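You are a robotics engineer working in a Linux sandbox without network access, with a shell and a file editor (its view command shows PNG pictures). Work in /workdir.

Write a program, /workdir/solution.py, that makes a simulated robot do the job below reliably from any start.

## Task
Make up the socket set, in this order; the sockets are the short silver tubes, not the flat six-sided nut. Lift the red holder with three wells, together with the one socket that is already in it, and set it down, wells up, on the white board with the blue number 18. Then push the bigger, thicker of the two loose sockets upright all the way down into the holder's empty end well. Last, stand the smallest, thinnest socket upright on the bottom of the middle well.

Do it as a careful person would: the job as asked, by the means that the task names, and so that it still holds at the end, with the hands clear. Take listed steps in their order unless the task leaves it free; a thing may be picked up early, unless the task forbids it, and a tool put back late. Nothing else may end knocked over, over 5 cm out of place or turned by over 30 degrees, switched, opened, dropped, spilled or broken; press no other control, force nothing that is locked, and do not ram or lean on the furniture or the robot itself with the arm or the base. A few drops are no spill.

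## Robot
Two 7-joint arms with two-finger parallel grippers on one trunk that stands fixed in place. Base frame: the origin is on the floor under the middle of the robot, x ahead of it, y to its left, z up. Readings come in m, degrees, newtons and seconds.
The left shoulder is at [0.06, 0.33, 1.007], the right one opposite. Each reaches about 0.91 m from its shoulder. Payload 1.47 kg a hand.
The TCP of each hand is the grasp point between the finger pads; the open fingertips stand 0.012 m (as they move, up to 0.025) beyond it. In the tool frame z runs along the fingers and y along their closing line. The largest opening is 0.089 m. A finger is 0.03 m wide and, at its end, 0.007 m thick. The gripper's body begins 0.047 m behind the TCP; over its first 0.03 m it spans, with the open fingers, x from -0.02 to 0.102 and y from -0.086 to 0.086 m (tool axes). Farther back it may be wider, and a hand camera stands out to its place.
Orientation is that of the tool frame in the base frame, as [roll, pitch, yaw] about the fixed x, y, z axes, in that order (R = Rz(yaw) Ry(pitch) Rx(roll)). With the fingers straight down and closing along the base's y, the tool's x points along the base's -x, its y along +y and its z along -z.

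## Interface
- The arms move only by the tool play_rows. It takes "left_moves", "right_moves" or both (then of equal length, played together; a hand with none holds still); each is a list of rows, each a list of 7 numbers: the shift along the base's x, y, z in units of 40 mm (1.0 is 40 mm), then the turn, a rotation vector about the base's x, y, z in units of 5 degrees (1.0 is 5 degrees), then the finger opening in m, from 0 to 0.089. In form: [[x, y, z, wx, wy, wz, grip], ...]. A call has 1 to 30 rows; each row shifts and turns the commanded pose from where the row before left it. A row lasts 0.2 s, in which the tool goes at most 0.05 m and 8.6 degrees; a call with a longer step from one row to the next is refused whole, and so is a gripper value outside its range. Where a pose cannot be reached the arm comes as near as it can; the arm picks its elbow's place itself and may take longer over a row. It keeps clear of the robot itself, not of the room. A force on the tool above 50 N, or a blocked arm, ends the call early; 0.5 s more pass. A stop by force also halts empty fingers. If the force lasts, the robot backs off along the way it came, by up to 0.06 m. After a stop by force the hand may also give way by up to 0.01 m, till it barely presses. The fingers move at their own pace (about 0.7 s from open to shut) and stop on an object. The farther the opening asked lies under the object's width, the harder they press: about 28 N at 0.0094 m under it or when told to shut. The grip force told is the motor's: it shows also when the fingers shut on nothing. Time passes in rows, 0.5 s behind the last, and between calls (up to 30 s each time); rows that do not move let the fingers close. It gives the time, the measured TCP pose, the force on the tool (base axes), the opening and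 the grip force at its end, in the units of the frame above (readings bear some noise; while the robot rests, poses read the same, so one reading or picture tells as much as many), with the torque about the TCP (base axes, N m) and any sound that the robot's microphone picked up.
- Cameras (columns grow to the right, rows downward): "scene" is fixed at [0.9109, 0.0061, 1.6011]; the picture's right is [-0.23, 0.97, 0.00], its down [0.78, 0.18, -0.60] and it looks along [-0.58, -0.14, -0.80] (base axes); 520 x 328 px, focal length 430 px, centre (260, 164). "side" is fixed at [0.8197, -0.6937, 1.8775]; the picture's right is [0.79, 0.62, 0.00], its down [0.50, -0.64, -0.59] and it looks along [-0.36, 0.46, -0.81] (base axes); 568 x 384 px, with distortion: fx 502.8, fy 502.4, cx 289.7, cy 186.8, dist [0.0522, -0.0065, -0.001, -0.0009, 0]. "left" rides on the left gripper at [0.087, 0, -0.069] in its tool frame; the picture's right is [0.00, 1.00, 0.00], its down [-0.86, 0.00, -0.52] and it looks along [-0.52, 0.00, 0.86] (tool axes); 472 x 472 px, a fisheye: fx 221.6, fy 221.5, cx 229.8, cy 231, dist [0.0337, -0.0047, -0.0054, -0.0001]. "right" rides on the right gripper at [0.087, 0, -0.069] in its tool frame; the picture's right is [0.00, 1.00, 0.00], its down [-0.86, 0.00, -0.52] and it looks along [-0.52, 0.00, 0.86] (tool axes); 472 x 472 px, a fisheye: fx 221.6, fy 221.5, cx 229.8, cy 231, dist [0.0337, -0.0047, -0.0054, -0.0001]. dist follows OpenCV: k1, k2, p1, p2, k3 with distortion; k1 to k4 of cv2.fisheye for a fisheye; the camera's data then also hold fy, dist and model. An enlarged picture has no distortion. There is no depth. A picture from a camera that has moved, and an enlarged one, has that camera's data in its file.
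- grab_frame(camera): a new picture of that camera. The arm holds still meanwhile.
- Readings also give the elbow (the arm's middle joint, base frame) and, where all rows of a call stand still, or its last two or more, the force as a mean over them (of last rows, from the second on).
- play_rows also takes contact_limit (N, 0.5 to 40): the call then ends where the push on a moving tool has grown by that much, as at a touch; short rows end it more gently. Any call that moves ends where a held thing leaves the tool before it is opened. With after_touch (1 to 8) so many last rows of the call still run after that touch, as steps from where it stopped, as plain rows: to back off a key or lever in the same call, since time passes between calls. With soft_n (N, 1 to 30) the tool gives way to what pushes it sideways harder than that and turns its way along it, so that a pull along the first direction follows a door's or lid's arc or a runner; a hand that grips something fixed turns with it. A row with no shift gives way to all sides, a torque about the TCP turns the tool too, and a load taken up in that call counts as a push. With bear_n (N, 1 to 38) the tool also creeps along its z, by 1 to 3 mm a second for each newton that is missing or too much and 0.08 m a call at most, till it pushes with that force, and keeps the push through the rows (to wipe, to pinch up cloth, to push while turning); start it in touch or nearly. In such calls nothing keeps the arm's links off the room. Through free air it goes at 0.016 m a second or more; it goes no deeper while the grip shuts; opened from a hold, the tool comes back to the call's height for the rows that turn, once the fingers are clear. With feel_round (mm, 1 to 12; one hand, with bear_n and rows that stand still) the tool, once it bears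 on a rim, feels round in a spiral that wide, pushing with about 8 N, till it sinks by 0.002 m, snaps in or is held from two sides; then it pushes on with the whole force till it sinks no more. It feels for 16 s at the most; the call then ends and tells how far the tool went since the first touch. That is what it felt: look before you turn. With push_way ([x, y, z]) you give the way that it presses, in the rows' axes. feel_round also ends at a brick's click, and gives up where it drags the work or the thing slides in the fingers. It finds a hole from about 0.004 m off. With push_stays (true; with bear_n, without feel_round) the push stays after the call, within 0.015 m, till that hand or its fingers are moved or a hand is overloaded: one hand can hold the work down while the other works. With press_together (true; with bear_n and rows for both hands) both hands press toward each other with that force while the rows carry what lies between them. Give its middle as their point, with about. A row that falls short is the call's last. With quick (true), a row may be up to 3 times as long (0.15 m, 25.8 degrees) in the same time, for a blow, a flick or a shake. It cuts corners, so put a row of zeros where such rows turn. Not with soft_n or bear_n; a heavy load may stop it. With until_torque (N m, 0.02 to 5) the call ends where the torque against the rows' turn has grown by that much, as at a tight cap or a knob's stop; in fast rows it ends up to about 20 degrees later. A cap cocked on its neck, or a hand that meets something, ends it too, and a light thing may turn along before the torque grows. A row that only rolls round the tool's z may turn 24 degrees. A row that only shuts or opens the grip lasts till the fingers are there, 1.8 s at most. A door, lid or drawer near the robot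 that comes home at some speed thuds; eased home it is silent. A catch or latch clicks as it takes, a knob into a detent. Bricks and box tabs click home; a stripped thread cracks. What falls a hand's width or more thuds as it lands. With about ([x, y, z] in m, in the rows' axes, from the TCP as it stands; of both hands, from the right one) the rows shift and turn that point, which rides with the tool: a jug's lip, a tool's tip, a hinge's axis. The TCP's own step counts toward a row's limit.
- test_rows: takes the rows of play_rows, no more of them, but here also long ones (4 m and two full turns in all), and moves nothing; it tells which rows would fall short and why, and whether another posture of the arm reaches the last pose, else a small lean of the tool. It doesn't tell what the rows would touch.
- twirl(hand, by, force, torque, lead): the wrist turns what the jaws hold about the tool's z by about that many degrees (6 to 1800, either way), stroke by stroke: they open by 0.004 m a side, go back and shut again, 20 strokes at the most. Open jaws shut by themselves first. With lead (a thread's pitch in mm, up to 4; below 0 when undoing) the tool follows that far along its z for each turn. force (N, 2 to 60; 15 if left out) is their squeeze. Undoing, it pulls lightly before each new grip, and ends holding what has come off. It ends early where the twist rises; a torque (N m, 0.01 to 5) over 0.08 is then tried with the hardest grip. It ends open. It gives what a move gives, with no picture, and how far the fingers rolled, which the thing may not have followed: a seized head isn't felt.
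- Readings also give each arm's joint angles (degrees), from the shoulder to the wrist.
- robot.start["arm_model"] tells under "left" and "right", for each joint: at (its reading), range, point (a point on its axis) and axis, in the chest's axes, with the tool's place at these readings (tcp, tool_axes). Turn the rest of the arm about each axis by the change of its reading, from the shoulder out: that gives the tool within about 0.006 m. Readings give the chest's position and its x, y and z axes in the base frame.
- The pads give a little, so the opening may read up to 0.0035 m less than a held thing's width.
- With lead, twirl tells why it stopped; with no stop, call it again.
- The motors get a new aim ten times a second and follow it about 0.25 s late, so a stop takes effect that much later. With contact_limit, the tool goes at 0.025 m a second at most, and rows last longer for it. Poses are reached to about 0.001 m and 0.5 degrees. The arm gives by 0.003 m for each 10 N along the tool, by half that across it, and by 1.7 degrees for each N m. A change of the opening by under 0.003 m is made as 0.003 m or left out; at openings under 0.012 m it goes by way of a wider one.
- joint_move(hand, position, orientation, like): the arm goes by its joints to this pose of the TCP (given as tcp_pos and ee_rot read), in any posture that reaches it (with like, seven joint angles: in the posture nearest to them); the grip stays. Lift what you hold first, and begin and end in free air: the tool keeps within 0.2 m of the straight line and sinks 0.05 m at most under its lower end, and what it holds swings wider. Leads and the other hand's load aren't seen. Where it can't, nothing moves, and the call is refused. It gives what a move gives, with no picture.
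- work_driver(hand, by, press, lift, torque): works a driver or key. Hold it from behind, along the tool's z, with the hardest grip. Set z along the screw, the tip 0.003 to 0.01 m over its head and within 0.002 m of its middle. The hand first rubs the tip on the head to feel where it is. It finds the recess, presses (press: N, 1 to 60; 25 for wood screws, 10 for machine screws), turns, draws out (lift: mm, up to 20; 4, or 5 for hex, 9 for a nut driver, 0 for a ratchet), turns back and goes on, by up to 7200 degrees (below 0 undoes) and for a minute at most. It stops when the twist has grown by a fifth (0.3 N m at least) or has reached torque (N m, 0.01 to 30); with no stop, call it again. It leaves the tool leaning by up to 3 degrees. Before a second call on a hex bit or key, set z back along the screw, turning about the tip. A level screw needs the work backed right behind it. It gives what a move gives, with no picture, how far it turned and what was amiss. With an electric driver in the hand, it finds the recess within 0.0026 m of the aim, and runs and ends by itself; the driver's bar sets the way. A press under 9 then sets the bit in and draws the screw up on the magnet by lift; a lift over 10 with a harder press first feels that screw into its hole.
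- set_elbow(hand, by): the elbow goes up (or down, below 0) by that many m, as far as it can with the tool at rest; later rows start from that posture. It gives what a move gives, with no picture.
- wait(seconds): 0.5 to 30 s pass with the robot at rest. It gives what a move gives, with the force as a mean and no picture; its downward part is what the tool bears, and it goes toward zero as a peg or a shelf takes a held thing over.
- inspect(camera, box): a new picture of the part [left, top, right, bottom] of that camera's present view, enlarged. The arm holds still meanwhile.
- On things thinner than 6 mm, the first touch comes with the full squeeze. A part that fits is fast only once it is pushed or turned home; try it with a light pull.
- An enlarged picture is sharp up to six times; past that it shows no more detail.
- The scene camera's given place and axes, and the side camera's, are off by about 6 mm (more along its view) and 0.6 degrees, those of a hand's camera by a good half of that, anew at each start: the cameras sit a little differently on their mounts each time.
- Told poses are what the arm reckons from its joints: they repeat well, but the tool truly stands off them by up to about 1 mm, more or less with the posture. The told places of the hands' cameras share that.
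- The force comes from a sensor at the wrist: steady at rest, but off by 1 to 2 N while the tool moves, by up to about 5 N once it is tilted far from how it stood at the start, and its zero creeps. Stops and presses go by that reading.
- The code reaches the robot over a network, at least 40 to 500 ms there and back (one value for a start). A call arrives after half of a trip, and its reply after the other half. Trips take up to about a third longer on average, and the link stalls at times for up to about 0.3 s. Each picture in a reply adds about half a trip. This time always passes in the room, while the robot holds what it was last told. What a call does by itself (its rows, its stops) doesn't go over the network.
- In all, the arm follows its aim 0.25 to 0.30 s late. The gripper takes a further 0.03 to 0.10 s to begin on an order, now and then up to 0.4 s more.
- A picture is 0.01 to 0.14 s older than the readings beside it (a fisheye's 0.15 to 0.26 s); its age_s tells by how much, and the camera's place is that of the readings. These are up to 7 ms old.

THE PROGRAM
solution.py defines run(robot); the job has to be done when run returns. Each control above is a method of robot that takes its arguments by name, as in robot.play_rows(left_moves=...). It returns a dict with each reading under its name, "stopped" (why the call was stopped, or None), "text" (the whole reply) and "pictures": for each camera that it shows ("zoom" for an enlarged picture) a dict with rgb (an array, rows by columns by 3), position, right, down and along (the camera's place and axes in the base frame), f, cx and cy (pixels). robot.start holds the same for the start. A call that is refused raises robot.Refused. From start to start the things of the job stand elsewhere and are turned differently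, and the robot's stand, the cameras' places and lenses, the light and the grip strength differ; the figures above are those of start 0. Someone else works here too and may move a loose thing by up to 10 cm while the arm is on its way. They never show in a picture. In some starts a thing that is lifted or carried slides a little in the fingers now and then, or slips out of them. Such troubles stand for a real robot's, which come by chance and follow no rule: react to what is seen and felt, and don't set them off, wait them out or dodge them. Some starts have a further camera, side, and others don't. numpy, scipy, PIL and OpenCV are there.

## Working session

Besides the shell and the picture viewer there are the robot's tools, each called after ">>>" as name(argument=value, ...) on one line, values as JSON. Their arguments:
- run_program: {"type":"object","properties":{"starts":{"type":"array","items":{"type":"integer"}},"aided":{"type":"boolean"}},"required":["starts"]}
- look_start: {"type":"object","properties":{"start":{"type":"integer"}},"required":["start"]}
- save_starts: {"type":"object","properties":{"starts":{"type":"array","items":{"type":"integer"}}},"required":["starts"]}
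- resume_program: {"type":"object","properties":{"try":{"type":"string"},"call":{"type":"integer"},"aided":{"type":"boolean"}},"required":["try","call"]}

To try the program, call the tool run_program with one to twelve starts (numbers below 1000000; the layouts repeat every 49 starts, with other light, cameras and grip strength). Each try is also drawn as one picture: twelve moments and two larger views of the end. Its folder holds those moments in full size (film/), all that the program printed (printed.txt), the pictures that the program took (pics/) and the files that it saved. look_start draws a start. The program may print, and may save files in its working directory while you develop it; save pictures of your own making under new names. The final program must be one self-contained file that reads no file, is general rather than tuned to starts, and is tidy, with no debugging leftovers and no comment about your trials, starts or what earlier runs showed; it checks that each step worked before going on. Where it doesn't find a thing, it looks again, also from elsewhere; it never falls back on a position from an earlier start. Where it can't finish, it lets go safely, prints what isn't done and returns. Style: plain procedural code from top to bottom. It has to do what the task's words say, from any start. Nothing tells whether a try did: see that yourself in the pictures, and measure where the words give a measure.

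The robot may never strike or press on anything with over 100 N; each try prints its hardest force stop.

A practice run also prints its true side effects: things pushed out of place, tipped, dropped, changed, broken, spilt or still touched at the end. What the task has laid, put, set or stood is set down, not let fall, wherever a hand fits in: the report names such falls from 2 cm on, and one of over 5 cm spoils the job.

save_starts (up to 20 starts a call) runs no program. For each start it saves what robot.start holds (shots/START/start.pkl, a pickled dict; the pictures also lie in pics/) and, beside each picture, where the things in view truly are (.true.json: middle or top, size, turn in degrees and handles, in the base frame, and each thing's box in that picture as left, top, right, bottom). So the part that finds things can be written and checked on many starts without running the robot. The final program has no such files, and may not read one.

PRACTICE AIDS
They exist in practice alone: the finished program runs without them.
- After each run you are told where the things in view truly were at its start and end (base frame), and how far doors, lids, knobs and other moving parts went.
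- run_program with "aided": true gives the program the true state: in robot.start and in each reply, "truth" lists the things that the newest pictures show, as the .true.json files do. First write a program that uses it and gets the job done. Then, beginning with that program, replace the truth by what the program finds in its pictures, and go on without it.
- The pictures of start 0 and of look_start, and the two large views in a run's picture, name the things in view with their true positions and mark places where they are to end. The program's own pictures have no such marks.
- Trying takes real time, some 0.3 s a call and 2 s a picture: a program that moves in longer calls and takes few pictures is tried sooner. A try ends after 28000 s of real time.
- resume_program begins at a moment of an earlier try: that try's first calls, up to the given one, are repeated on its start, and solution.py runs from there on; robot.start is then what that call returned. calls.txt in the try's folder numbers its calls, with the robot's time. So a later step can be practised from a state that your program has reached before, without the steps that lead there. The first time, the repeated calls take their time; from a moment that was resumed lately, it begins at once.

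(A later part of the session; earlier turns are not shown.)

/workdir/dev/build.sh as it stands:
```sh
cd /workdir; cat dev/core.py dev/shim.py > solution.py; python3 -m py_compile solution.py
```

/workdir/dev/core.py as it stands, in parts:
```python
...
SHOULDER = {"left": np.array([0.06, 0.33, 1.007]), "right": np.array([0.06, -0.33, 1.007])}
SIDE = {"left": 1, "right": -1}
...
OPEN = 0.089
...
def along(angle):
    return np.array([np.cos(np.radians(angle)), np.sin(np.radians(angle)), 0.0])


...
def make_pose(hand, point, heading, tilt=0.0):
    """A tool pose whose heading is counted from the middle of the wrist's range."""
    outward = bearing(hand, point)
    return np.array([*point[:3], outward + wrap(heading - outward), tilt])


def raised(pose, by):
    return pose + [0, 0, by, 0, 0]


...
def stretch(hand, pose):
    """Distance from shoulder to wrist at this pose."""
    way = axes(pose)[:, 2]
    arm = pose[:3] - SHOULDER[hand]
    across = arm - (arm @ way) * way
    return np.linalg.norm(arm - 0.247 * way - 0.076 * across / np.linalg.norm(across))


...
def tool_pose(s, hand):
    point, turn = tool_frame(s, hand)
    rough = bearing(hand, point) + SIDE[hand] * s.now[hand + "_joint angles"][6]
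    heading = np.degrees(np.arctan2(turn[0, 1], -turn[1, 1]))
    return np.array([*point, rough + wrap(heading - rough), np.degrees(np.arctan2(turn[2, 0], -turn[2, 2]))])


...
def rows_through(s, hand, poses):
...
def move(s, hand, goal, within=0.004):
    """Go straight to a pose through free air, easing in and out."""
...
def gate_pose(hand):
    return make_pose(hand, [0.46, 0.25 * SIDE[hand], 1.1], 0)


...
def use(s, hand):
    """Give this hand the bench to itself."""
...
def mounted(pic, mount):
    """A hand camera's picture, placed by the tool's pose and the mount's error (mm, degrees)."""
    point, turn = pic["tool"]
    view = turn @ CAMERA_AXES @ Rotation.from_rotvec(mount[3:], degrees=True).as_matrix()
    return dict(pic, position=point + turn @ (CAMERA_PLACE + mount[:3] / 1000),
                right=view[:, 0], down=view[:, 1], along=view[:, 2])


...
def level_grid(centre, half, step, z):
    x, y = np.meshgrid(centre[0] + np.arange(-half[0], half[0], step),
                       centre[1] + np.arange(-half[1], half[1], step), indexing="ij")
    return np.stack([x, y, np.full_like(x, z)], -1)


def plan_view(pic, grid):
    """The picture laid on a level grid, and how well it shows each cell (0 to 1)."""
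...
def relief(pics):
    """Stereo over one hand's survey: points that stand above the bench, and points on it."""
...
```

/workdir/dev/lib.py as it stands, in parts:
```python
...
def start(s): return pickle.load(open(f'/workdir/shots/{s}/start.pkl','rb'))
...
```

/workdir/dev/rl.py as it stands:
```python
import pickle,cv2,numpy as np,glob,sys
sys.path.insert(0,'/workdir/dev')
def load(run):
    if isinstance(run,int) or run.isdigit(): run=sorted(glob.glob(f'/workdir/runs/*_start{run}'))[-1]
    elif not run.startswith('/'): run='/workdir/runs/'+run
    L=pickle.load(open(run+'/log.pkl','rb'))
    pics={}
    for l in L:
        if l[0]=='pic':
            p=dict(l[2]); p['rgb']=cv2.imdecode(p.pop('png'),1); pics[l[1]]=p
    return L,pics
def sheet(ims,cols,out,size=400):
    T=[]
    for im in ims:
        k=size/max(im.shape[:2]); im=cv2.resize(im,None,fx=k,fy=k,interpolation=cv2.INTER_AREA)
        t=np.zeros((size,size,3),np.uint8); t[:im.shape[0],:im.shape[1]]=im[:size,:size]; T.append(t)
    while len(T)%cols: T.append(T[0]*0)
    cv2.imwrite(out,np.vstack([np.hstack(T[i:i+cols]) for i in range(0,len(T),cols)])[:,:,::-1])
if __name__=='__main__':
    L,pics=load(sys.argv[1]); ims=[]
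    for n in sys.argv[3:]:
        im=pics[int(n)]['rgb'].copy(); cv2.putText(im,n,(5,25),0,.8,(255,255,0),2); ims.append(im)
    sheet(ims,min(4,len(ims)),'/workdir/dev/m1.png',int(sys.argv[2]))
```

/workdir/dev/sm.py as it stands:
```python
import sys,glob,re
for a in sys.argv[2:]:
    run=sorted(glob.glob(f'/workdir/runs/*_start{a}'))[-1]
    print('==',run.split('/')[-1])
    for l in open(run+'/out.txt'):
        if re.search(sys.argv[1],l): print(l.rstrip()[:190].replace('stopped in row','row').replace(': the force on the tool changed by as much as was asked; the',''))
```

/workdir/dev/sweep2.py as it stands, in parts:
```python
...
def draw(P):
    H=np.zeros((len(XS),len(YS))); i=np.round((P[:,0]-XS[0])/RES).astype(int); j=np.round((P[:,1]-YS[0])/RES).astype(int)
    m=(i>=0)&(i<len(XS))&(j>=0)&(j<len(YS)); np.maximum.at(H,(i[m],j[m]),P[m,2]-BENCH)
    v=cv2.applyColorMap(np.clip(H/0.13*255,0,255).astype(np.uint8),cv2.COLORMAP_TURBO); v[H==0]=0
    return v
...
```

>>> run_program(starts=[2,3,6,7,8,9], aided=true)

```text
start 2: the program ran to its end; ended at 502 s after 202 calls; force stops 0; side effects: none; picture: runs/010_start2/film.png
truly, at the start (base frame, m): socket holder middle [0.512, 0.221, 0.788], turned -160.0 degrees; number board middle [0.485, -0.231, 0.786], turned -29.0 degrees; socket middle [0.488, 0.113, 0.797], turned 3.0 degrees; near socket well top [0.498, 0.258, 0.783], turned -160.0 degrees; socket middle [0.663, -0.193, 0.797], turned -180.0 degrees; middle socket well top [0.512, 0.221, 0.783], turned -160.0 degrees; socket middle [0.526, 0.183, 0.8], turned -160.0 degrees; nut middle [0.66, -0.13, 0.786], turned -90.0 degrees; bolt middle [0.687, -0.308, 0.787], turned 160.0 degrees; torch battery middle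 [0.74, -0.21, 0.81], turned -90.0 degrees; new spark plug middle [0.76, -0.075, 0.829], turned -90.0 degrees; torch battery middle [0.74, -0.27, 0.81], turned -90.0 degrees; bolt middle [0.687, -0.353, 0.787], turned 160.0 degrees; cylinder head middle [0.76, -0.03, 0.799], turned -90.0 degrees; old spark plug middle [0.76, 0.015, 0.829], turned -90.0 degrees
truly, at the end (base frame, m): socket holder middle [0.488, -0.237, 0.8], turned -151.0 degrees; number board middle [0.485, -0.231, 0.786], turned -29.0 degrees; socket middle [0.469, -0.202, 0.813], turned -46.0 degrees; near socket well top [0.469, -0.202, 0.795], turned -151.0 degrees; socket middle [0.488, -0.236, 0.813], turned 179.0 degrees; middle socket well top [0.488, -0.237, 0.795], turned -151.0 degrees; socket middle [0.508, -0.271, 0.812], turned -152.0 degrees; nut middle [0.66, -0.13, 0.786], turned -90.0 degrees; bolt middle [0.687, -0.308, 0.787], turned 160.0 degrees; bolt middle [0.687, -0.353, 0.787], turned 160.0 degrees; torch battery middle [0.74, -0.21, 0.81], turned -90.0 degrees; torch battery middle [0.74, -0.27, 0.81], turned -90.0 degrees; new spark plug middle [0.76, -0.075, 0.829], turned -90.0 degrees; cylinder head middle [0.76, -0.03, 0.799], turned -90.0 degrees; dry ball bearing middle [0.7, -0.52, 0.787], turned -90.0 degrees; old spark plug middle [0.76, 0.015, 0.829], turned -90.0 degrees
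truly, parts that move: crane pump lever turns from 0 (shut) to 40 (open) degrees: -0 at the start, -0 to -0 on the way, -0 at the end; battery tester contact arm turns from 0 (shut) to 100 (open) degrees: 100 at the start, 100 to 100 on the way, 100 at the end; crane boom slides from 0 (shut) to 90 (open) mm: -0 at the start, -0 to -0 on the way, -0 at the end; battery tester test button slides from 0 (shut) to 5 (open) mm: -0 at the start, -0 to -0 on the way, -0 at the end
The socket set is made up.

start 3: the program ran to its end; ended at 939 s after 478 calls; force stops 0; side effects: table socket tipped; table socket was pushed out of place; picture: runs/010_start3/film.png
truly, at the start (base frame, m): socket holder middle [0.443, 0.144, 0.788], turned 26.0 degrees; number board middle [0.548, -0.124, 0.786], turned -98.0 degrees; socket middle [0.607, 0.026, 0.797], turned -63.0 degrees; near socket well top [0.461, 0.108, 0.783], turned 26.0 degrees; socket middle [0.633, 0.123, 0.797], turned -5.0 degrees; middle socket well top [0.443, 0.144, 0.783], turned 26.0 degrees; nut middle [0.66, -0.13, 0.786], turned -90.0 degrees; socket middle [0.425, 0.18, 0.8], turned 26.0 degrees; new spark plug middle [0.76, -0.075, 0.829], turned -90.0 degrees; torch battery middle [0.74, -0.21, 0.81], turned -90.0 degrees; bolt middle [0.687, -0.308, 0.787], turned 160.0 degrees; torch battery middle [0.74, -0.27, 0.81], turned -90.0 degrees; old spark plug middle [0.76, 0.015, 0.829], turned -90.0 degrees; cylinder head middle [0.76, -0.03, 0.799], turned -90.0 degrees; bolt middle [0.687, -0.353, 0.787], turned 160.0 degrees
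truly, at the end (base frame, m): socket holder middle [0.543, -0.127, 0.8], turned 119.0 degrees; number board middle [0.548, -0.124, 0.786], turned -98.0 degrees; socket middle [0.401, -0.11, 0.793], turned -58.0 degrees; near socket well top [0.577, -0.107, 0.795], turned 119.0 degrees; socket middle [0.633, 0.123, 0.797], turned -5.0 degrees; middle socket well top [0.543, -0.127, 0.795], turned 119.0 degrees; battery tester contact arm middle [0.93, -0.206, 0.9], turned to 100.0 degrees (shut 0.0, open 100.0); torch battery middle [0.74, -0.21, 0.81], turned -90.0 degrees; torch battery middle [0.74, -0.27, 0.81], turned -90.0 degrees; battery tester test button middle [0.867, -0.29, 0.811], slid to -0.0 (shut 0.0, open 0.005); battery tester middle [0.9, -0.25, 0.826], turned -90.0 degrees; new spark plug middle [0.76, -0.075, 0.829], turned -90.0 degrees; bolt middle [0.687, -0.308, 0.787], turned 160.0 degrees; bolt middle [0.687, -0.353, 0.787], turned 160.0 degrees; nut middle [0.66, -0.13, 0.786], turned -90.0 degrees; cylinder head middle [0.76, -0.03, 0.799], turned -90.0 degrees
truly, parts that move: crane pump lever turns from 0 (shut) to 40 (open) degrees: -0 at the start, -0 to -0 on the way, -0 at the end; battery tester contact arm turns from 0 (shut) to 100 (open) degrees: 100 at the start, 100 to 100 on the way, 100 at the end; crane boom slides from 0 (shut) to 90 (open) mm: -0 at the start, -0 to -0 on the way, -0 at the end; battery tester test button slides from 0 (shut) to 5 (open) mm: -0 at the start, -0 to -0 on the way, -0 at the end
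Trouble: stopped in row 5 (left hand): the held thing left the tool; the commanded pose is now the measured one
Trouble: the right hand does not get to its pose
Not done.

start 6: the program ran to its end; ended at 507 s after 275 calls; force stops 0; side effects: none; picture: runs/010_start6/film.png
truly, at the start (base frame, m): socket holder middle [0.622, 0.159, 0.788], turned 57.0 degrees; number board middle [0.497, -0.172, 0.786], turned -167.0 degrees; socket middle [0.608, -0.024, 0.797], turned 26.0 degrees; near socket well top [0.655, 0.137, 0.783], turned 57.0 degrees; socket middle [0.661, 0.082, 0.797], turned -108.0 degrees; middle socket well top [0.622, 0.159, 0.783], turned 57.0 degrees; socket middle [0.589, 0.181, 0.8], turned 57.0 degrees; old spark plug middle [0.76, 0.015, 0.829], turned -90.0 degrees; nut middle [0.66, -0.13, 0.786], turned -90.0 degrees; cylinder head middle [0.76, -0.03, 0.799], turned -90.0 degrees; new spark plug middle [0.76, -0.075, 0.829], turned -90.0 degrees; crane pump lever middle [0.64, 0.413, 0.635], turned to -0.0 degrees (shut 0.0, open 40.0)
truly, at the end (base frame, m): socket holder middle [0.504, -0.171, 0.8], turned 45.0 degrees; number board middle [0.497, -0.172, 0.786], turned -167.0 degrees; socket middle [0.607, -0.07, 0.793], turned -1.0 degrees; near socket well top [0.532, -0.2, 0.795], turned 45.0 degrees; socket middle [0.661, 0.082, 0.797], turned -108.0 degrees; middle socket well top [0.504, -0.171, 0.795], turned 45.0 degrees; battery tester contact arm middle [0.93, -0.206, 0.9], turned to 100.0 degrees (shut 0.0, open 100.0); torch battery middle [0.74, -0.21, 0.81], turned -90.0 degrees; torch battery middle [0.74, -0.27, 0.81], turned -90.0 degrees; battery tester test button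 middle [0.867, -0.29, 0.811], slid to -0.0 (shut 0.0, open 0.005); battery tester middle [0.9, -0.25, 0.826], turned -90.0 degrees; new spark plug middle [0.76, -0.075, 0.829], turned -90.0 degrees; bolt middle [0.687, -0.308, 0.787], turned 160.0 degrees; bolt middle [0.687, -0.353, 0.787], turned 160.0 degrees; nut middle [0.66, -0.13, 0.786], turned -90.0 degrees; cylinder head middle [0.76, -0.03, 0.799], turned -90.0 degrees
truly, parts that move: crane pump lever turns from 0 (shut) to 40 (open) degrees: -0 at the start, -0 to -0 on the way, -0 at the end; battery tester contact arm turns from 0 (shut) to 100 (open) degrees: 100 at the start, 100 to 100 on the way, 100 at the end; crane boom slides from 0 (shut) to 90 (open) mm: -0 at the start, -0 to -0 on the way, -0 at the end; battery tester test button slides from 0 (shut) to 5 (open) mm: -0 at the start, -0 to -0 on the way, -0 at the end
Trouble: stopped in row 5 (right hand): the held thing left the tool; the commanded pose is now the measured one
Trouble: stopped in row 5 (right hand): the held thing left the tool; the commanded pose is now the measured one
Not done.

start 7: the program ran to its end; ended at 493 s after 276 calls; force stops 0; side effects: none; picture: runs/010_start7/film.png
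truly, at the start (base frame, m): socket holder middle [0.504, 0.229, 0.788], turned 180.0 degrees; number board middle [0.465, -0.125, 0.786], turned 8.0 degrees; socket middle [0.59, 0.155, 0.797], turned 175.0 degrees; near socket well top [0.504, 0.269, 0.783], turned 180.0 degrees; socket middle [0.618, -0.029, 0.797], turned -117.0 degrees; middle socket well top [0.504, 0.229, 0.783], turned 180.0 degrees; socket middle [0.504, 0.189, 0.8], turned 180.0 degrees; nut middle [0.61, -0.08, 0.786], turned -90.0 degrees; new spark plug middle [0.71, -0.025, 0.829], turned -90.0 degrees; old spark plug middle [0.71, 0.065, 0.829], turned -90.0 degrees; torch battery middle [0.69, -0.16, 0.81], turned -90.0 degrees; cylinder head middle [0.71, 0.02, 0.799], turned -90.0 degrees; bolt middle [0.637, -0.258, 0.787], turned 160.0 degrees; torch battery middle [0.69, -0.22, 0.81], turned -90.0 degrees
truly, at the end (base frame, m): socket holder middle [0.465, -0.125, 0.8], turned -135.0 degrees; number board middle [0.465, -0.125, 0.786], turned 8.0 degrees; socket middle [0.539, 0.225, 0.797], turned 163.0 degrees; near socket well top [0.437, -0.097, 0.795], turned -135.0 degrees; socket middle [0.618, -0.029, 0.797], turned -117.0 degrees; middle socket well top [0.465, -0.125, 0.795], turned -135.0 degrees; battery tester contact arm middle [0.88, -0.156, 0.9], turned to 100.0 degrees (shut 0.0, open 100.0); battery tester test button middle [0.817, -0.24, 0.811], slid to -0.0 (shut 0.0, open 0.005); battery tester middle [0.85, -0.2, 0.826], turned -90.0 degrees; torch battery middle [0.69, -0.22, 0.81], turned -90.0 degrees; torch battery middle [0.69, -0.16, 0.81], turned -90.0 degrees; bolt middle [0.637, -0.258, 0.787], turned 160.0 degrees; bolt middle [0.637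, -0.303, 0.787], turned 160.0 degrees; new spark plug middle [0.71, -0.025, 0.829], turned -90.0 degrees; nut middle [0.61, -0.08, 0.786], turned -90.0 degrees; cylinder head middle [0.71, 0.02, 0.799], turned -90.0 degrees
truly, parts that move: battery tester contact arm turns from 0 (shut) to 100 (open) degrees: 100 at the start, 100 to 100 on the way, 100 at the end; crane pump lever turns from 0 (shut) to 40 (open) degrees: -0 at the start, -0 to -0 on the way, -0 at the end; crane boom slides from 0 (shut) to 90 (open) mm: -0 at the start, -0 to -0 on the way, -0 at the end; battery tester test button slides from 0 (shut) to 5 (open) mm: -0 at the start, -0 to -0 on the way, -0 at the end
Trouble: stopped in row 5 (left hand): the held thing left the tool; the commanded pose is now the measured one
Trouble: stopped in row 5 (left hand): the held thing left the tool; the commanded pose is now the measured one
Not done.

start 8: the program ran to its end; ended at 551 s after 286 calls; force stops 0; side effects: none; picture: runs/010_start8/film.png
truly, at the start (base frame, m): socket holder middle [0.446, 0.26, 0.788], turned 88.0 degrees; number board middle [0.461, -0.291, 0.786], turned -39.0 degrees; socket middle [0.391, 0.117, 0.797], turned 76.0 degrees; near socket well top [0.486, 0.258, 0.783], turned 88.0 degrees; socket middle [0.595, 0.158, 0.797], turned -98.0 degrees; middle socket well top [0.446, 0.26, 0.783], turned 88.0 degrees; socket middle [0.406, 0.261, 0.8], turned 88.0 degrees; nut middle [0.61, -0.08, 0.786], turned -90.0 degrees; crane pump lever middle [0.59, 0.463, 0.635], turned to -0.0 degrees (shut 0.0, open 40.0); new spark plug middle [0.71, -0.025, 0.829], turned -90.0 degrees; torch battery middle [0.69, -0.16, 0.81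], turned -90.0 degrees; bolt middle [0.637, -0.258, 0.787], turned 160.0 degrees; old spark plug middle [0.71, 0.065, 0.829], turned -90.0 degrees; torch battery middle [0.69, -0.22, 0.81], turned -90.0 degrees
truly, at the end (base frame, m): socket holder middle [0.469, -0.288, 0.8], turned 90.0 degrees; number board middle [0.461, -0.291, 0.786], turned -39.0 degrees; socket middle [0.509, -0.287, 0.812], turned 27.0 degrees; near socket well top [0.509, -0.287, 0.795], turned 90.0 degrees; socket middle [0.463, -0.244, 0.801], turned -102.0 degrees; middle socket well top [0.469, -0.288, 0.795], turned 90.0 degrees; battery tester contact arm middle [0.88, -0.156, 0.9], turned to 100.0 degrees (shut 0.0, open 100.0); battery tester test button middle [0.817, -0.24, 0.811], slid to -0.0 (shut 0.0, open 0.005); battery tester middle [0.85, -0.2, 0.826], turned -90.0 degrees; torch battery middle [0.69, -0.22, 0.81], turned -90.0 degrees; torch battery middle [0.69, -0.16, 0.81], turned -90.0 degrees; bolt middle [0.637, -0.258, 0.787], turned 160.0 degrees; bolt middle [0.637, -0.303, 0.787], turned 160.0 degrees; new spark plug middle [0.71, -0.025, 0.829], turned -90.0 degrees; nut middle [0.61, -0.08, 0.786], turned -90.0 degrees; cylinder head middle [0.71, 0.02, 0.799], turned -90.0 degrees
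truly, parts that move: crane pump lever turns from 0 (shut) to 40 (open) degrees: -0 at the start, -0 to -0 on the way, -0 at the end; battery tester contact arm turns from 0 (shut) to 100 (open) degrees: 100 at the start, 100 to 100 on the way, 100 at the end; battery tester test button slides from 0 (shut) to 5 (open) mm: -0 at the start, -0 to -0 on the way, -0 at the end; crane boom slides from 0 (shut) to 90 (open) mm: -0 at the start, -0 to -0 on the way, -0 at the end
Trouble: stopped in row 21 (right hand): the held thing left the tool; the commanded pose is now the measured one
Not done.

start 9: the program ran to its end; ended at 375 s after 156 calls; force stops 0; side effects: none; picture: runs/010_start9/film.png
truly, at the start (base frame, m): socket holder middle [0.4, 0.12, 0.788], turned -138.0 degrees; number board middle [0.378, -0.17, 0.786], turned -98.0 degrees; socket middle [0.29, 0.036, 0.797], turned -98.0 degrees; near socket well top [0.373, 0.15, 0.783], turned -138.0 degrees; socket middle [0.784, -0.003, 0.797], turned -170.0 degrees; middle socket well top [0.4, 0.12, 0.783], turned -138.0 degrees; socket middle [0.427, 0.09, 0.8], turned -138.0 degrees; nut middle [0.56, -0.13, 0.786], turned -90.0 degrees; new spark plug middle [0.66, -0.075, 0.829], turned -90.0 degrees; torch battery middle [0.64, -0.21, 0.81], turned -90.0 degrees; old spark plug middle [0.66, 0.015, 0.829], turned -90.0 degrees; cylinder head middle [0.66, -0.03, 0.799], turned -90.0 degrees; bolt middle [0.587, -0.308, 0.787], turned 160.0 degrees; torch battery middle [0.64, -0.27, 0.81], turned -90.0 degrees; bolt middle [0.587, -0.353, 0.787], turned 160.0 degrees
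truly, at the end (base frame, m): socket holder middle [0.383, -0.177, 0.8], turned -150.0 degrees; number board middle [0.378, -0.17, 0.786], turned -98.0 degrees; socket middle [0.363, -0.143, 0.812], turned -106.0 degrees; near socket well top [0.363, -0.142, 0.795], turned -150.0 degrees; socket middle [0.385, -0.179, 0.813], turned -128.0 degrees; middle socket well top [0.383, -0.177, 0.795], turned -150.0 degrees; socket middle [0.403, -0.211, 0.812], turned -150.0 degrees; nut middle [0.56, -0.13, 0.786], turned -90.0 degrees; bolt middle [0.587, -0.308, 0.787], turned 160.0 degrees; torch battery middle [0.64, -0.21, 0.81], turned -90.0 degrees; torch battery middle [0.64, -0.27, 0.81], turned -90.0 degrees; bolt middle [0.587, -0.353, 0.787], turned 160.0 degrees; new spark plug middle [0.66, -0.075, 0.829], turned -90.0 degrees; cylinder head middle [0.66, -0.03, 0.799], turned -90.0 degrees; old spark plug middle [0.66, 0.015, 0.829], turned -90.0 degrees; battery tester test button middle [0.767, -0.29, 0.811], slid to -0.0 (shut 0.0, open 0.005)
truly, parts that move: battery tester contact arm turns from 0 (shut) to 100 (open) degrees: 100 at the start, 100 to 100 on the way, 100 at the end; battery tester test button slides from 0 (shut) to 5 (open) mm: -0 at the start, -0 to -0 on the way, -0 at the end; crane pump lever turns from 0 (shut) to 40 (open) degrees: -0 at the start, -0 to -0 on the way, -0 at the end; crane boom slides from 0 (shut) to 90 (open) mm: -0 at the start, -0 to -0 on the way, -0 at the end
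The socket set is made up.
```

```bash
cd /workdir && python dev/sm.py 'truth .*0.026|truth .*0.018|left the|> take|> survey|places|> recover|Trace|reach|blocked|sound|heard' 3 6 7 8 | cut -c1-170 | awk 'length>0' | head -120
```

```text
== 010_start3
   0.0  > survey()
  24.8      truth ('socket', 0.026) ([0.607, 0.026, 0.797], -63.0, 0)
  24.8      truth ('socket', 0.018) ([0.633, 0.123, 0.797], -5.0, 0)
 150.2  places {'board': '[0.5500 -0.1220 0.7800 84.0]', 'holder': '[0.4440 0.1440 0.7800 296.0]', 'big': '[0.6080 0.0270 0.7800 0.0000]', 'small': '[0.6340 0.1240 0.7800
 150.2  > take(holder, (left, 296, 0, True))
 216.1    #83 left None [0.4396, 0.1512, 0.8545] F [0.3, 0.4, -0.4] w 0.0139 row 5 (left hand): the held thing left the tool; the commanded pose is now the
 216.1  > recover()
 219.8  > survey()
 291.6  places {'board': '[0.5500 -0.1220 0.7800 84.0]', 'holder': '[0.4600 0.1260 0.7800 120.0]', 'big': '[0.6080 0.0270 0.7800 0.0000]', 'small': '[0.6340 0.1240 0.7800
 291.6  > take(holder, (left, 300, 0, True))
 352.8  > take(big, (left, 330, 0, True))
 376.5      truth ('socket', 0.026) ([0.521, -0.095, 0.847], -78.0, 0)
 386.9      truth ('socket', 0.026) ([0.516, -0.101, 0.848], -73.0, 0)
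 398.2      truth ('socket', 0.026) ([0.499, -0.123, 0.848], -52.0, 0)
 410.7      truth ('socket', 0.026) ([0.489, -0.152, 0.848], -32.0, 1)
 421.6      truth ('socket', 0.026) ([0.491, -0.179, 0.846], -16.0, 8)
 437.1        truth ('socket', 0.026) ([0.42, -0.101, 0.828], -89.0, 1)
 448.6  > take(holder, (right, 399, 0, True))
 466.9      truth ('socket', 0.026) ([0.42, -0.1, 0.797], -90.0, 0)
 493.8  > take(big, (right, 30, 0, True))
 517.3      truth ('socket', 0.026) ([0.515, -0.145, 0.847], -107.0, 0)
 529.8      truth ('socket', 0.026) ([0.515, -0.144, 0.864], -105.0, 0)
 539.0      truth ('socket', 0.026) ([0.515, -0.145, 0.863], -106.0, 0)
 548.3      truth ('socket', 0.026) ([0.514, -0.145, 0.864], -106.0, 0)
 557.7      truth ('socket', 0.026) ([0.515, -0.145, 0.864], -106.0, 0)
 571.4        truth ('socket', 0.026) ([0.42, -0.1, 0.844], -102.0, 0)
 585.2  > take(big, (right, 30, 0, True))
 590.9      truth ('socket', 0.026) ([0.421, -0.099, 0.797], -103.0, 0)
 606.3      truth ('socket', 0.026) ([0.515, -0.146, 0.847], -119.0, 0)
 619.0      truth ('socket', 0.026) ([0.515, -0.145, 0.863], -105.0, 0)
 628.4      truth ('socket', 0.026) ([0.515, -0.146, 0.863], -105.0, 0)
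 658.9        truth ('socket', 0.026) ([0.42, -0.101, 0.843], -103.0, 0)
 672.2  > take(big, (right, 30, 0, True))
 678.0      truth ('socket', 0.026) ([0.421, -0.101, 0.797], -103.0, 0)
 693.5      truth ('socket', 0.026) ([0.514, -0.145, 0.847], -115.0, 0)
 706.4      truth ('socket', 0.026) ([0.516, -0.144, 0.861], -105.0, 1)
 719.1      truth ('socket', 0.026) ([0.515, -0.143, 0.861], -105.0, 1)
 724.8  > recover()
 734.4        truth ('socket', 0.026) ([0.414, -0.103, 0.817], -91.0, 48)
 746.0  > take(big, (right, 30, 0, True))
 750.3      truth ('socket', 0.026) ([0.401, -0.11, 0.793], -58.0, 90)
 750.3  > survey()
 834.1  places {'board': '[0.5482 -0.1242 0.7800 81.8]', 'holder': '[0.5492 -0.1253 0.7920 -150.3]', 'big': 'None', 'small': '[0.6340 0.1240 0.7800 0.0000]'}
 834.1  > survey()
 938.2  places {'board': '[0.5482 -0.1242 0.7800 81.8]', 'holder': '[0.5492 -0.1253 0.7920 -150.3]', 'big': 'None', 'small': '[0.6340 0.1240 0.7800 0.0000]'}
== 010_start6
   0.0  > survey()
  23.3      truth ('socket', 0.026) ([0.608, -0.024, 0.797], 26.0, 0)
  23.3      truth ('socket', 0.018) ([0.661, 0.082, 0.797], -108.0, 0)
 128.3  places {'board': '[0.4980 -0.1700 0.7800 12.0]', 'holder': '[0.6220 0.1580 0.7800 328.0]', 'big': '[0.6090 -0.0230 0.7800 0.0000]', 'small': '[0.6620 0.0820 0.780
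 128.3  > take(holder, (left, 328, 0, True))
 205.0  > take(big, (right, 40, 0, True))
 233.8    #106 right None [0.6077, -0.0236, 0.8718] F [0.2, 0.2, 0.2] w 0.0 row 5 (right hand): the held thing left the tool; the commanded pose is now the
 233.8  > recover()
 236.7  > survey()
 251.1      truth ('socket', 0.026) ([0.609, -0.025, 0.797], 42.0, 0)
 302.7  places {'board': '[0.4954 -0.1733 0.7800 13.0]', 'holder': '[0.5018 -0.1705 0.7920 315.0]', 'big': '[0.6100 -0.0240 0.7800 0.0000]', 'small': '[0.6620 0.0820 0.78
 302.7  > take(big, (right, 30, 0, True))
 343.5    #169 right None [0.6083, -0.0246, 0.8722] F [0.3, 0.3, 0.3] w 0.0 row 5 (right hand): the held thing left the tool; the commanded pose is now the
 343.5  > recover()
 346.4  > survey()
 360.6      truth ('socket', 0.026) ([0.607, -0.07, 0.793], -1.0, 90)
 412.5  places {'board': '[0.4954 -0.1733 0.7800 13.0]', 'holder': '[0.5018 -0.1705 0.7920 315.0]', 'big': 'None', 'small': '[0.6620 0.0820 0.7800 0.0000]'}
 412.5  > survey()
 507.0  places {'board': '[0.4954 -0.1733 0.7800 13.0]', 'holder': '[0.5018 -0.1705 0.7920 315.0]', 'big': 'None', 'small': '[0.6620 0.0820 0.7800 0.0000]'}
== 010_start7
   0.0  > survey()
  23.7      truth ('socket', 0.026) ([0.59, 0.155, 0.797], 175.0, 0)
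  23.7      truth ('socket', 0.018) ([0.618, -0.029, 0.797], -117.0, 0)
 127.8  places {'board': '[0.4680 -0.1240 0.7800 188.0]', 'holder': '[0.5060 0.2300 0.7800 92.0]', 'big': '[0.5910 0.1570 0.7800 0.0000]', 'small': '[0.6200 -0.0280 0.780
 127.8  > take(holder, (left, 272, 0, True))
 190.2    #83 left None [0.5045, 0.222, 0.8624] F [0.1, 0.5, 0.0] w 0.0029 row 5 (left hand): the held thing left the tool; the commanded pose is now the
 190.2  > recover()
 193.4  > survey()
 251.0  places {'board': '[0.4680 -0.1240 0.7800 188.0]', 'holder': '[0.5040 0.2300 0.7800 96.0]', 'big': '[0.5910 0.1570 0.7800 0.0000]', 'small': '[0.6200 -0.0280 0.780
 251.0  > take(holder, (left, 276, 0, True))
 309.4  > take(big, (left, 340, 0, True))
 322.1      truth ('socket', 0.026) ([0.533, 0.227, 0.797], 171.0, 0)
 322.1  > survey()
 379.9  places {'board': '[0.4700 -0.1243 0.7800 188.4]', 'holder': '[0.4664 -0.1247 0.7920 135.0]', 'big': '[0.5350 0.2290 0.7800 0.0000]', 'small': '[0.6200 -0.0280 0.7
 379.9  > take(big, (left, 350, 0, True))
 433.8    #225 left None [0.5337, 0.2274, 0.8715] F [-0.1, -0.3, -0.1] w 0.0 row 5 (left hand): the held thing left the tool; the commanded pose is now the
 433.8  > recover()
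 436.7  > survey()
 441.8      truth ('socket', 0.026) ([0.539, 0.225, 0.797], 163.0, 0)
 492.6  places {'board': '[0.4700 -0.1243 0.7800 188.4]', 'holder': '[0.4664 -0.1247 0.7920 135.0]', 'big': '[0.5410 0.2280 0.7800 0.0000]', 'small': '[0.6200 -0.0280 0.7
== 010_start8
   0.0  > survey()
  23.6      truth ('socket', 0.026) ([0.391, 0.117, 0.797], 76.0, 0)
  23.6      truth ('socket', 0.018) ([0.595, 0.158, 0.797], -98.0, 0)
 132.5  places {'board': '[0.4620 -0.2900 0.7800 140.0]', 'holder': '[0.4480 0.2580 0.7800 0.0000]', 'big': '[0.3920 0.1180 0.7800 0.0000]', 'small': '[0.5960 0.1590 0.78
 132.5  > take(holder, (right, 0, 5, True))
 203.5  > take(big, (right, 50, 0, True))
 228.1      truth ('socket', 0.026) ([0.5, -0.289, 0.848], 27.0, 0)
 244.9       truth ('socket', 0.026) ([0.505, -0.288, 0.813], 27.0, 0)
 259.7  > take(small, (right, 40, 10, True))
 267.6      truth ('socket', 0.026) ([0.509, -0.287, 0.812], 27.0, 0)
 283.3    #128 right None [0.4677, -0.2625, 0.8942] F [0.1, -0.1, -0.1] w 0.0 row 21 (right hand): the held thing left the tool; the commanded pose is now th
 283.3  > recover()
 286.3  > survey()
 299.8      truth ('socket', 0.018) ([0.463, -0.244, 0.801], -102.0, 90)
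 354.1  places {'board': '[0.4616 -0.2882 0.7800 141.4]', 'holder': '[0.4645 -0.2877 0.7920 0.5950]', 'big': 'None', 'small': 'None'}
 354.1  > survey()
 452.3  places {'board': '[0.4616 -0.2882 0.7800 141.4]', 'holder': '[0.4645 -0.2877 0.7920 0.5950]', 'big': 'None', 'small': 'None'}
 452.3  > survey()
 550.7  places {'board': '[0.4616 -0.2882 0.7800 141.4]', 'holder': '[0.4645 -0.2877 0.7920 0.5950]', 'big': 'None', 'small': 'None'}
```

```bash
cd /workdir/dev && cat > t6.py <<'EOF'
from rl import *
import core as C
ims=[]
for run,p,after in (('010_start6',[0.607,-0.07,0.793],170),('010_start8',[0.463,-0.244,0.801],130),('010_start3',[0.401,-0.11,0.793],370)):
    L,pics=load(run); c=[]
    for n,pic in pics.items():
        if n>after and pic.get('model')=='fisheye':
            g=C.level_grid(p,(0.05,0.05),0.0004,p[2]); im,w=C.plan_view(pic,g)
            c.append((w.mean(),n,im))
    c=sorted(c,key=lambda x:-x[0])[:10:2]
    for w,n,im in c:
        im=im.clip(0,255).astype(np.uint8); cv2.putText(im,str(n),(5,20),0,.6,(255,255,0),2); ims.append(im)
sheet(ims,5,'m1.png',250)
EOF
python t6.py
```

```text
(no output)
```

View /workdir/dev/m1.png

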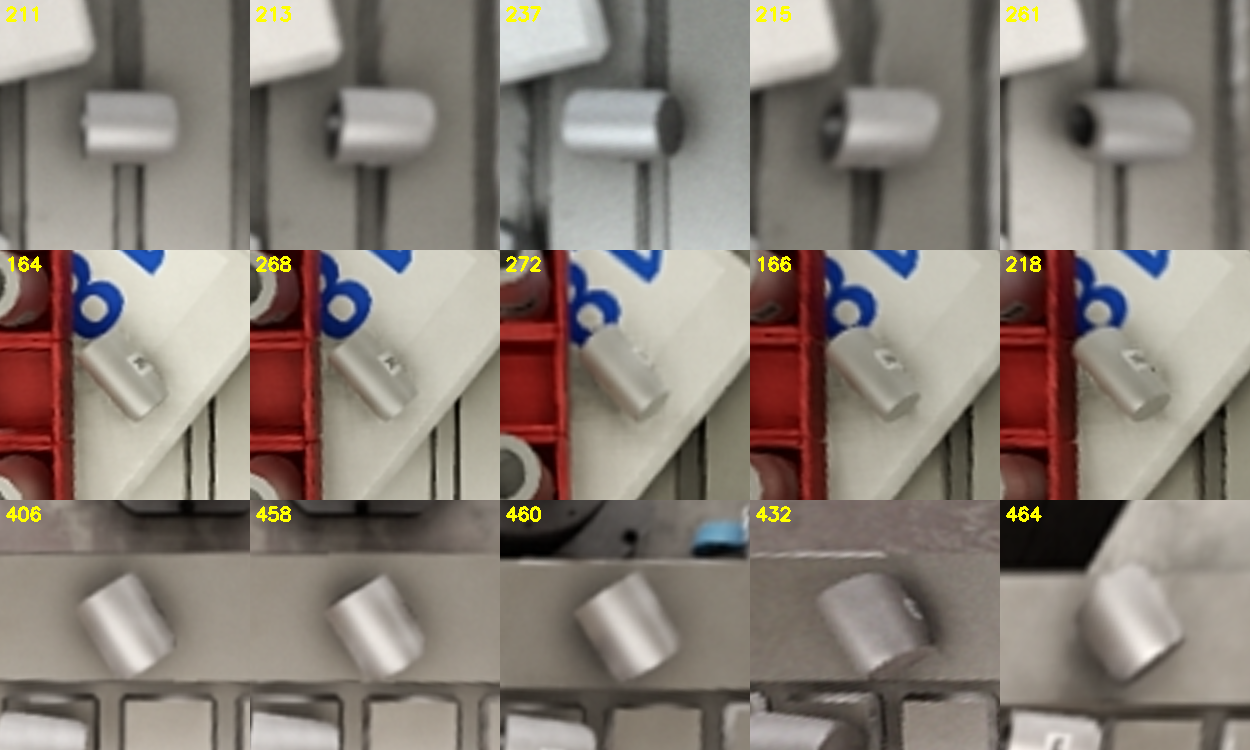

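```bash
cd /workdir/dev
cat > t7.py <<'EOF'
from rl import *
import core as C
from sweep2 import draw
rows=[]
for run,p in (('010_start6',[0.607,-0.07,0.793]),('010_start8',[0.463,-0.244,0.801]),('010_start3',[0.401,-0.11,0.793])):
    L,pics=load(run); sv=[]; cur=[]
    for l in L:
        if l[0]=='pic' and pics[l[1]].get('model')=='fisheye' and abs(pics[l[1]]['tool'][0][2]-0.97)<0.004: cur.append(pics[l[1]])
        if l[0]=='survey': sv.append([C.mounted(q,l[3][q['camera']]) for q in cur[-22:]]); cur=[]
    row=[]
    for ps in (sv[0],sv[-2],sv[-1]):
        P=np.vstack([C.relief([q for q in ps if q['camera']==h])[0] for h in C.SIDE])
        v=draw(P); row.append(v)
    rows.append(np.hstack(row))
cv2.imwrite('m1.png',np.vstack(rows))
EOF
python t7.py; python -c "
from lib import *
s=start(0)
for j in s['arm_model']['right']['joints'] if 'joints' in s['arm_model']['right'] else s['arm_model']['right']: print(j)
"
```

```text
at
range
point
axis
slides
tcp
tool_axes
```

View /workdir/dev/m1.png

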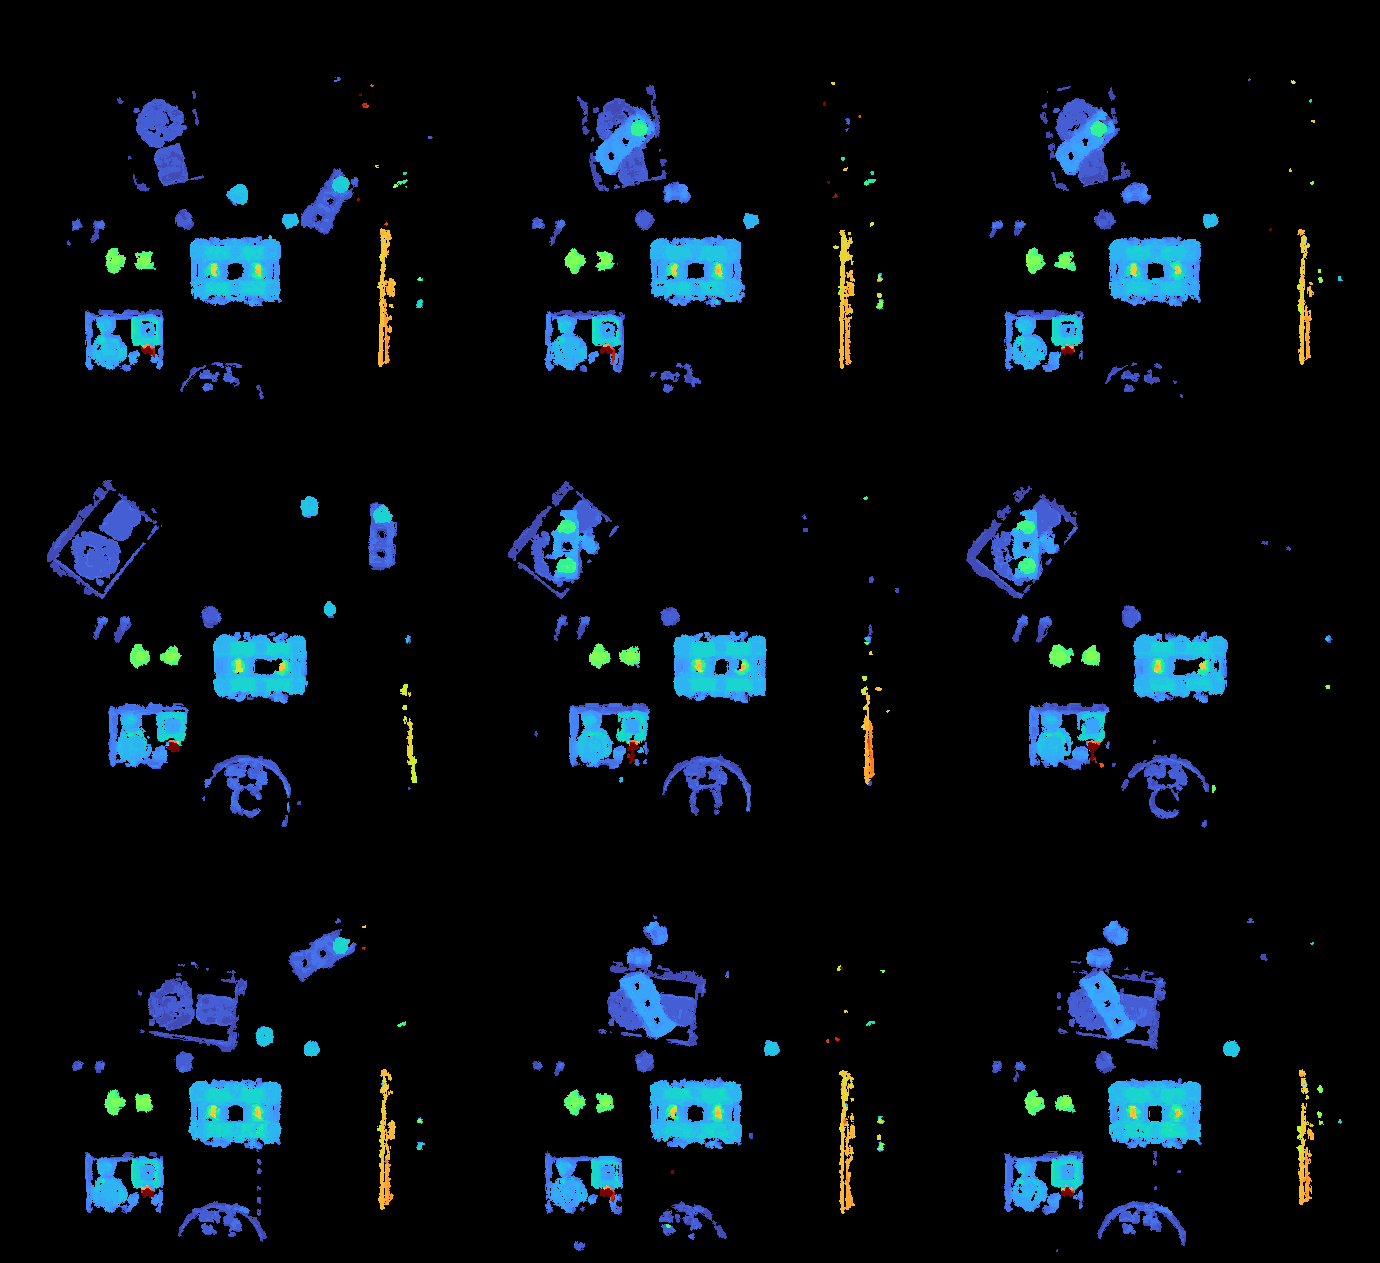

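```bash
cd /workdir/dev && cat > exp1.py <<'EOF'

def run(robot):
    import pickle
    s = SimpleNamespace(robot=robot, now=robot.start, hand="left", parked=set(), grip=dict.fromkeys(SIDE, OPEN), held=None)
    hand="right"
    use(s,hand); move(s,hand,gate_pose(hand))
    out=open("out.txt","w"); R=[]
    for tilt in (-30,-20,45,60):
        print("tilt",tilt,file=out)
        for D in (0.35,0.42,0.5,0.58,0.66,0.74,0.82):
            line=f"D {D:.2f} "
            for psi in (-135,-110,-90,-60,-30,0,30,60,90,110,135):
                p=SHOULDER[hand]+D*along(25); p[2]=0.93
                goal=make_pose(hand,p,25+psi,tilt)
                start=tool_pose(s,hand)
                poses=list(start+np.outer(np.linspace(0,1,25)[1:],goal-start))+[raised(goal,-d) for d in (0.03,0.06,0.09,0.12)]
                q=robot.test_rows(right_moves=rows_through(s,hand,poses))
                keys={k:v for k,v in q.items() if "short" in k}
                st=max(stretch(hand,goal),stretch(hand,raised(goal,-0.12))); lo=min(stretch(hand,goal),stretch(hand,raised(goal,-0.12)))
                R.append((tilt,D,psi,st,lo,q["text"]))
                line+=f" {'X' if any(keys.values()) else '.'}{st*100:.0f}"
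            print(line,file=out,flush=True)
    pickle.dump(R,open("log.pkl","wb"))
EOF
cat core.py exp1.py > ../solution.py; python -c "
from lib import *
print(start(0)['arm_model']['right']['range'])"
```

```text
[[-175.0, 175.0], [-116.0, 118.0], [-175.0, 175.0], [-3.0, 181.0], [-175.0, 175.0], [-95.0, 178.0], [-175.0, 175.0]]
```

>>> run_program(starts=[0], aided=true)

```text
start 0: the program ran to its end; ended at 48 s after 313 calls; force stops 0; side effects: none; picture: runs/011_start0/film.png
truly, at the start (base frame, m): socket holder middle [0.415, 0.139, 0.788], turned 145.0 degrees; number board middle [0.487, -0.271, 0.786], turned -60.0 degrees; socket middle [0.408, -0.006, 0.797], turned -176.0 degrees; near socket well top [0.438, 0.172, 0.783], turned 145.0 degrees; socket middle [0.661, -0.182, 0.797], turned 93.0 degrees; middle socket well top [0.415, 0.139, 0.783], turned 145.0 degrees; socket middle [0.392, 0.106, 0.8], turned 145.0 degrees; old spark plug middle [0.76, 0.015, 0.829], turned -90.0 degrees; nut middle [0.66, -0.13, 0.786], turned -90.0 degrees; cylinder head middle [0.76, -0.03, 0.799], turned -90.0 degrees; new spark plug middle [0.76, -0.075, 0.829], turned -90.0 degrees
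truly, at the end (base frame, m): socket holder middle [0.415, 0.139, 0.788], turned 145.0 degrees; number board middle [0.487, -0.271, 0.786], turned -60.0 degrees; socket middle [0.408, -0.006, 0.797], turned -176.0 degrees; near socket well top [0.438, 0.172, 0.783], turned 145.0 degrees; socket middle [0.661, -0.182, 0.797], turned 93.0 degrees; middle socket well top [0.415, 0.139, 0.783], turned 145.0 degrees; bolt middle [0.687, -0.308, 0.787], turned 160.0 degrees; nut middle [0.66, -0.13, 0.786], turned -90.0 degrees; bolt middle [0.687, -0.353, 0.787], turned 160.0 degrees; torch battery middle [0.74, -0.27, 0.81], turned -90.0 degrees; torch battery middle [0.74, -0.21, 0.81], turned -90.0 degrees; crane boom middle [0.745, 0.763, 1.135], slid to -0.0 (shut 0.0, open 0.09); new spark plug middle [0.76, -0.075, 0.829], turned -90.0 degrees
truly, parts that move: crane boom slides from 0 (shut) to 90 (open) mm: -0 at the start, -0 to -0 on the way, -0 at the end
```

```bash
cd /workdir && sh dev/build.sh; r=$(ls -d runs/*_start0 | tail -1); cat $r/out.txt; python - <<EOF
import pickle,re,collections
R=pickle.load(open("$r/log.pkl","rb"))
c=collections.Counter()
for t,D,p,st,lo,tx in R:
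    if st<0.64 and 'fall short' in tx and 'row' in tx:
        c[re.sub(r'[0-9.\-]+','#',tx)[:200]]+=1
for k,v in c.most_common(6): print(v,k)
print(R[5][5][:300])
EOF
```

```text
tilt -30
D 0.35  .23 .29 .33 .39 .43 .44 .43 .39 .33 .29 .23
D 0.42  .29 .35 .39 .45 .49 .51 .49 .45 .39 .35 .29
D 0.50  .37 .42 .46 .52 .57 .58 .57 .52 .46 .42 .37
D 0.58  .44 .49 .54 .60 .64 X66 .64 .60 .54 .49 .44
D 0.66  .52 .57 .61 X68 X72 X74 X72 X68 .61 .57 .52
D 0.74  .60 .64 X69 X75 X80 X82 X80 X75 X69 .64 .60
D 0.82  X68 X72 X77 X83 X88 X89 X88 X83 X77 X72 X68
tilt -20
D 0.35  .26 .30 .33 .37 .40 .41 .40 .37 .33 .30 .26
D 0.42  .32 .36 .39 .43 .46 .47 .46 .43 .39 .36 .32
D 0.50  .40 .43 .46 .50 .53 .54 .53 .50 .46 .43 .40
D 0.58  .47 .50 .53 .58 .61 .62 .61 .58 .53 .50 .47
D 0.66  .55 .58 .61 X65 X69 X70 X69 X65 .61 .58 .55
D 0.74  .62 X66 X69 X73 X76 X77 X76 X73 X69 X66 .62
D 0.82  X70 X73 X76 X81 X84 X85 X84 X81 X76 X73 X70
tilt 45
D 0.35  .45 .39 .34 .24 .16 .14 .16 .24 .34 .39 .45
D 0.42  .52 .46 .40 .30 .23 .21 .23 .30 .40 .46 .52
D 0.50  .59 .53 .47 .37 .30 .28 .30 .37 .47 .53 .59
D 0.58  X67 .60 .54 .45 .38 .36 .38 .45 .54 .60 X67
D 0.66  X74 X68 .62 .52 .46 .44 .46 .52 .62 X68 X74
D 0.74  X82 X76 X69 .60 .54 .52 .54 .60 X69 X76 X82
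D 0.82  X90 X83 X77 X68 .61 .60 .61 X68 X77 X83 X90
tilt 60
D 0.35  .48 .42 .35 .24 .15 X17 .15 .24 .35 .42 .48
D 0.42  .55 .48 .41 .30 .21 .22 .21 .30 .41 .48 .55
D 0.50  .62 .55 .48 .37 .29 .28 .29 .37 .48 .55 .62
D 0.58  X70 .62 .55 .44 .36 .36 .36 .44 .55 .62 X70
D 0.66  X78 X70 .62 .51 .44 .43 .44 .51 .62 X70 X78
D 0.74  X86 X77 X70 .59 .52 .51 .52 .59 X70 X77 X86
D 0.82  X93 X85 X78 X67 .60 .58 .60 X67 X78 X85 X93
1 right hand would fall short: row # (row #: joint # at its end (# is at the shoulder); short by # m and # degrees; no clear posture reaches the last pose from here; it does with the tool turned by [#, 
every row is in reach
```

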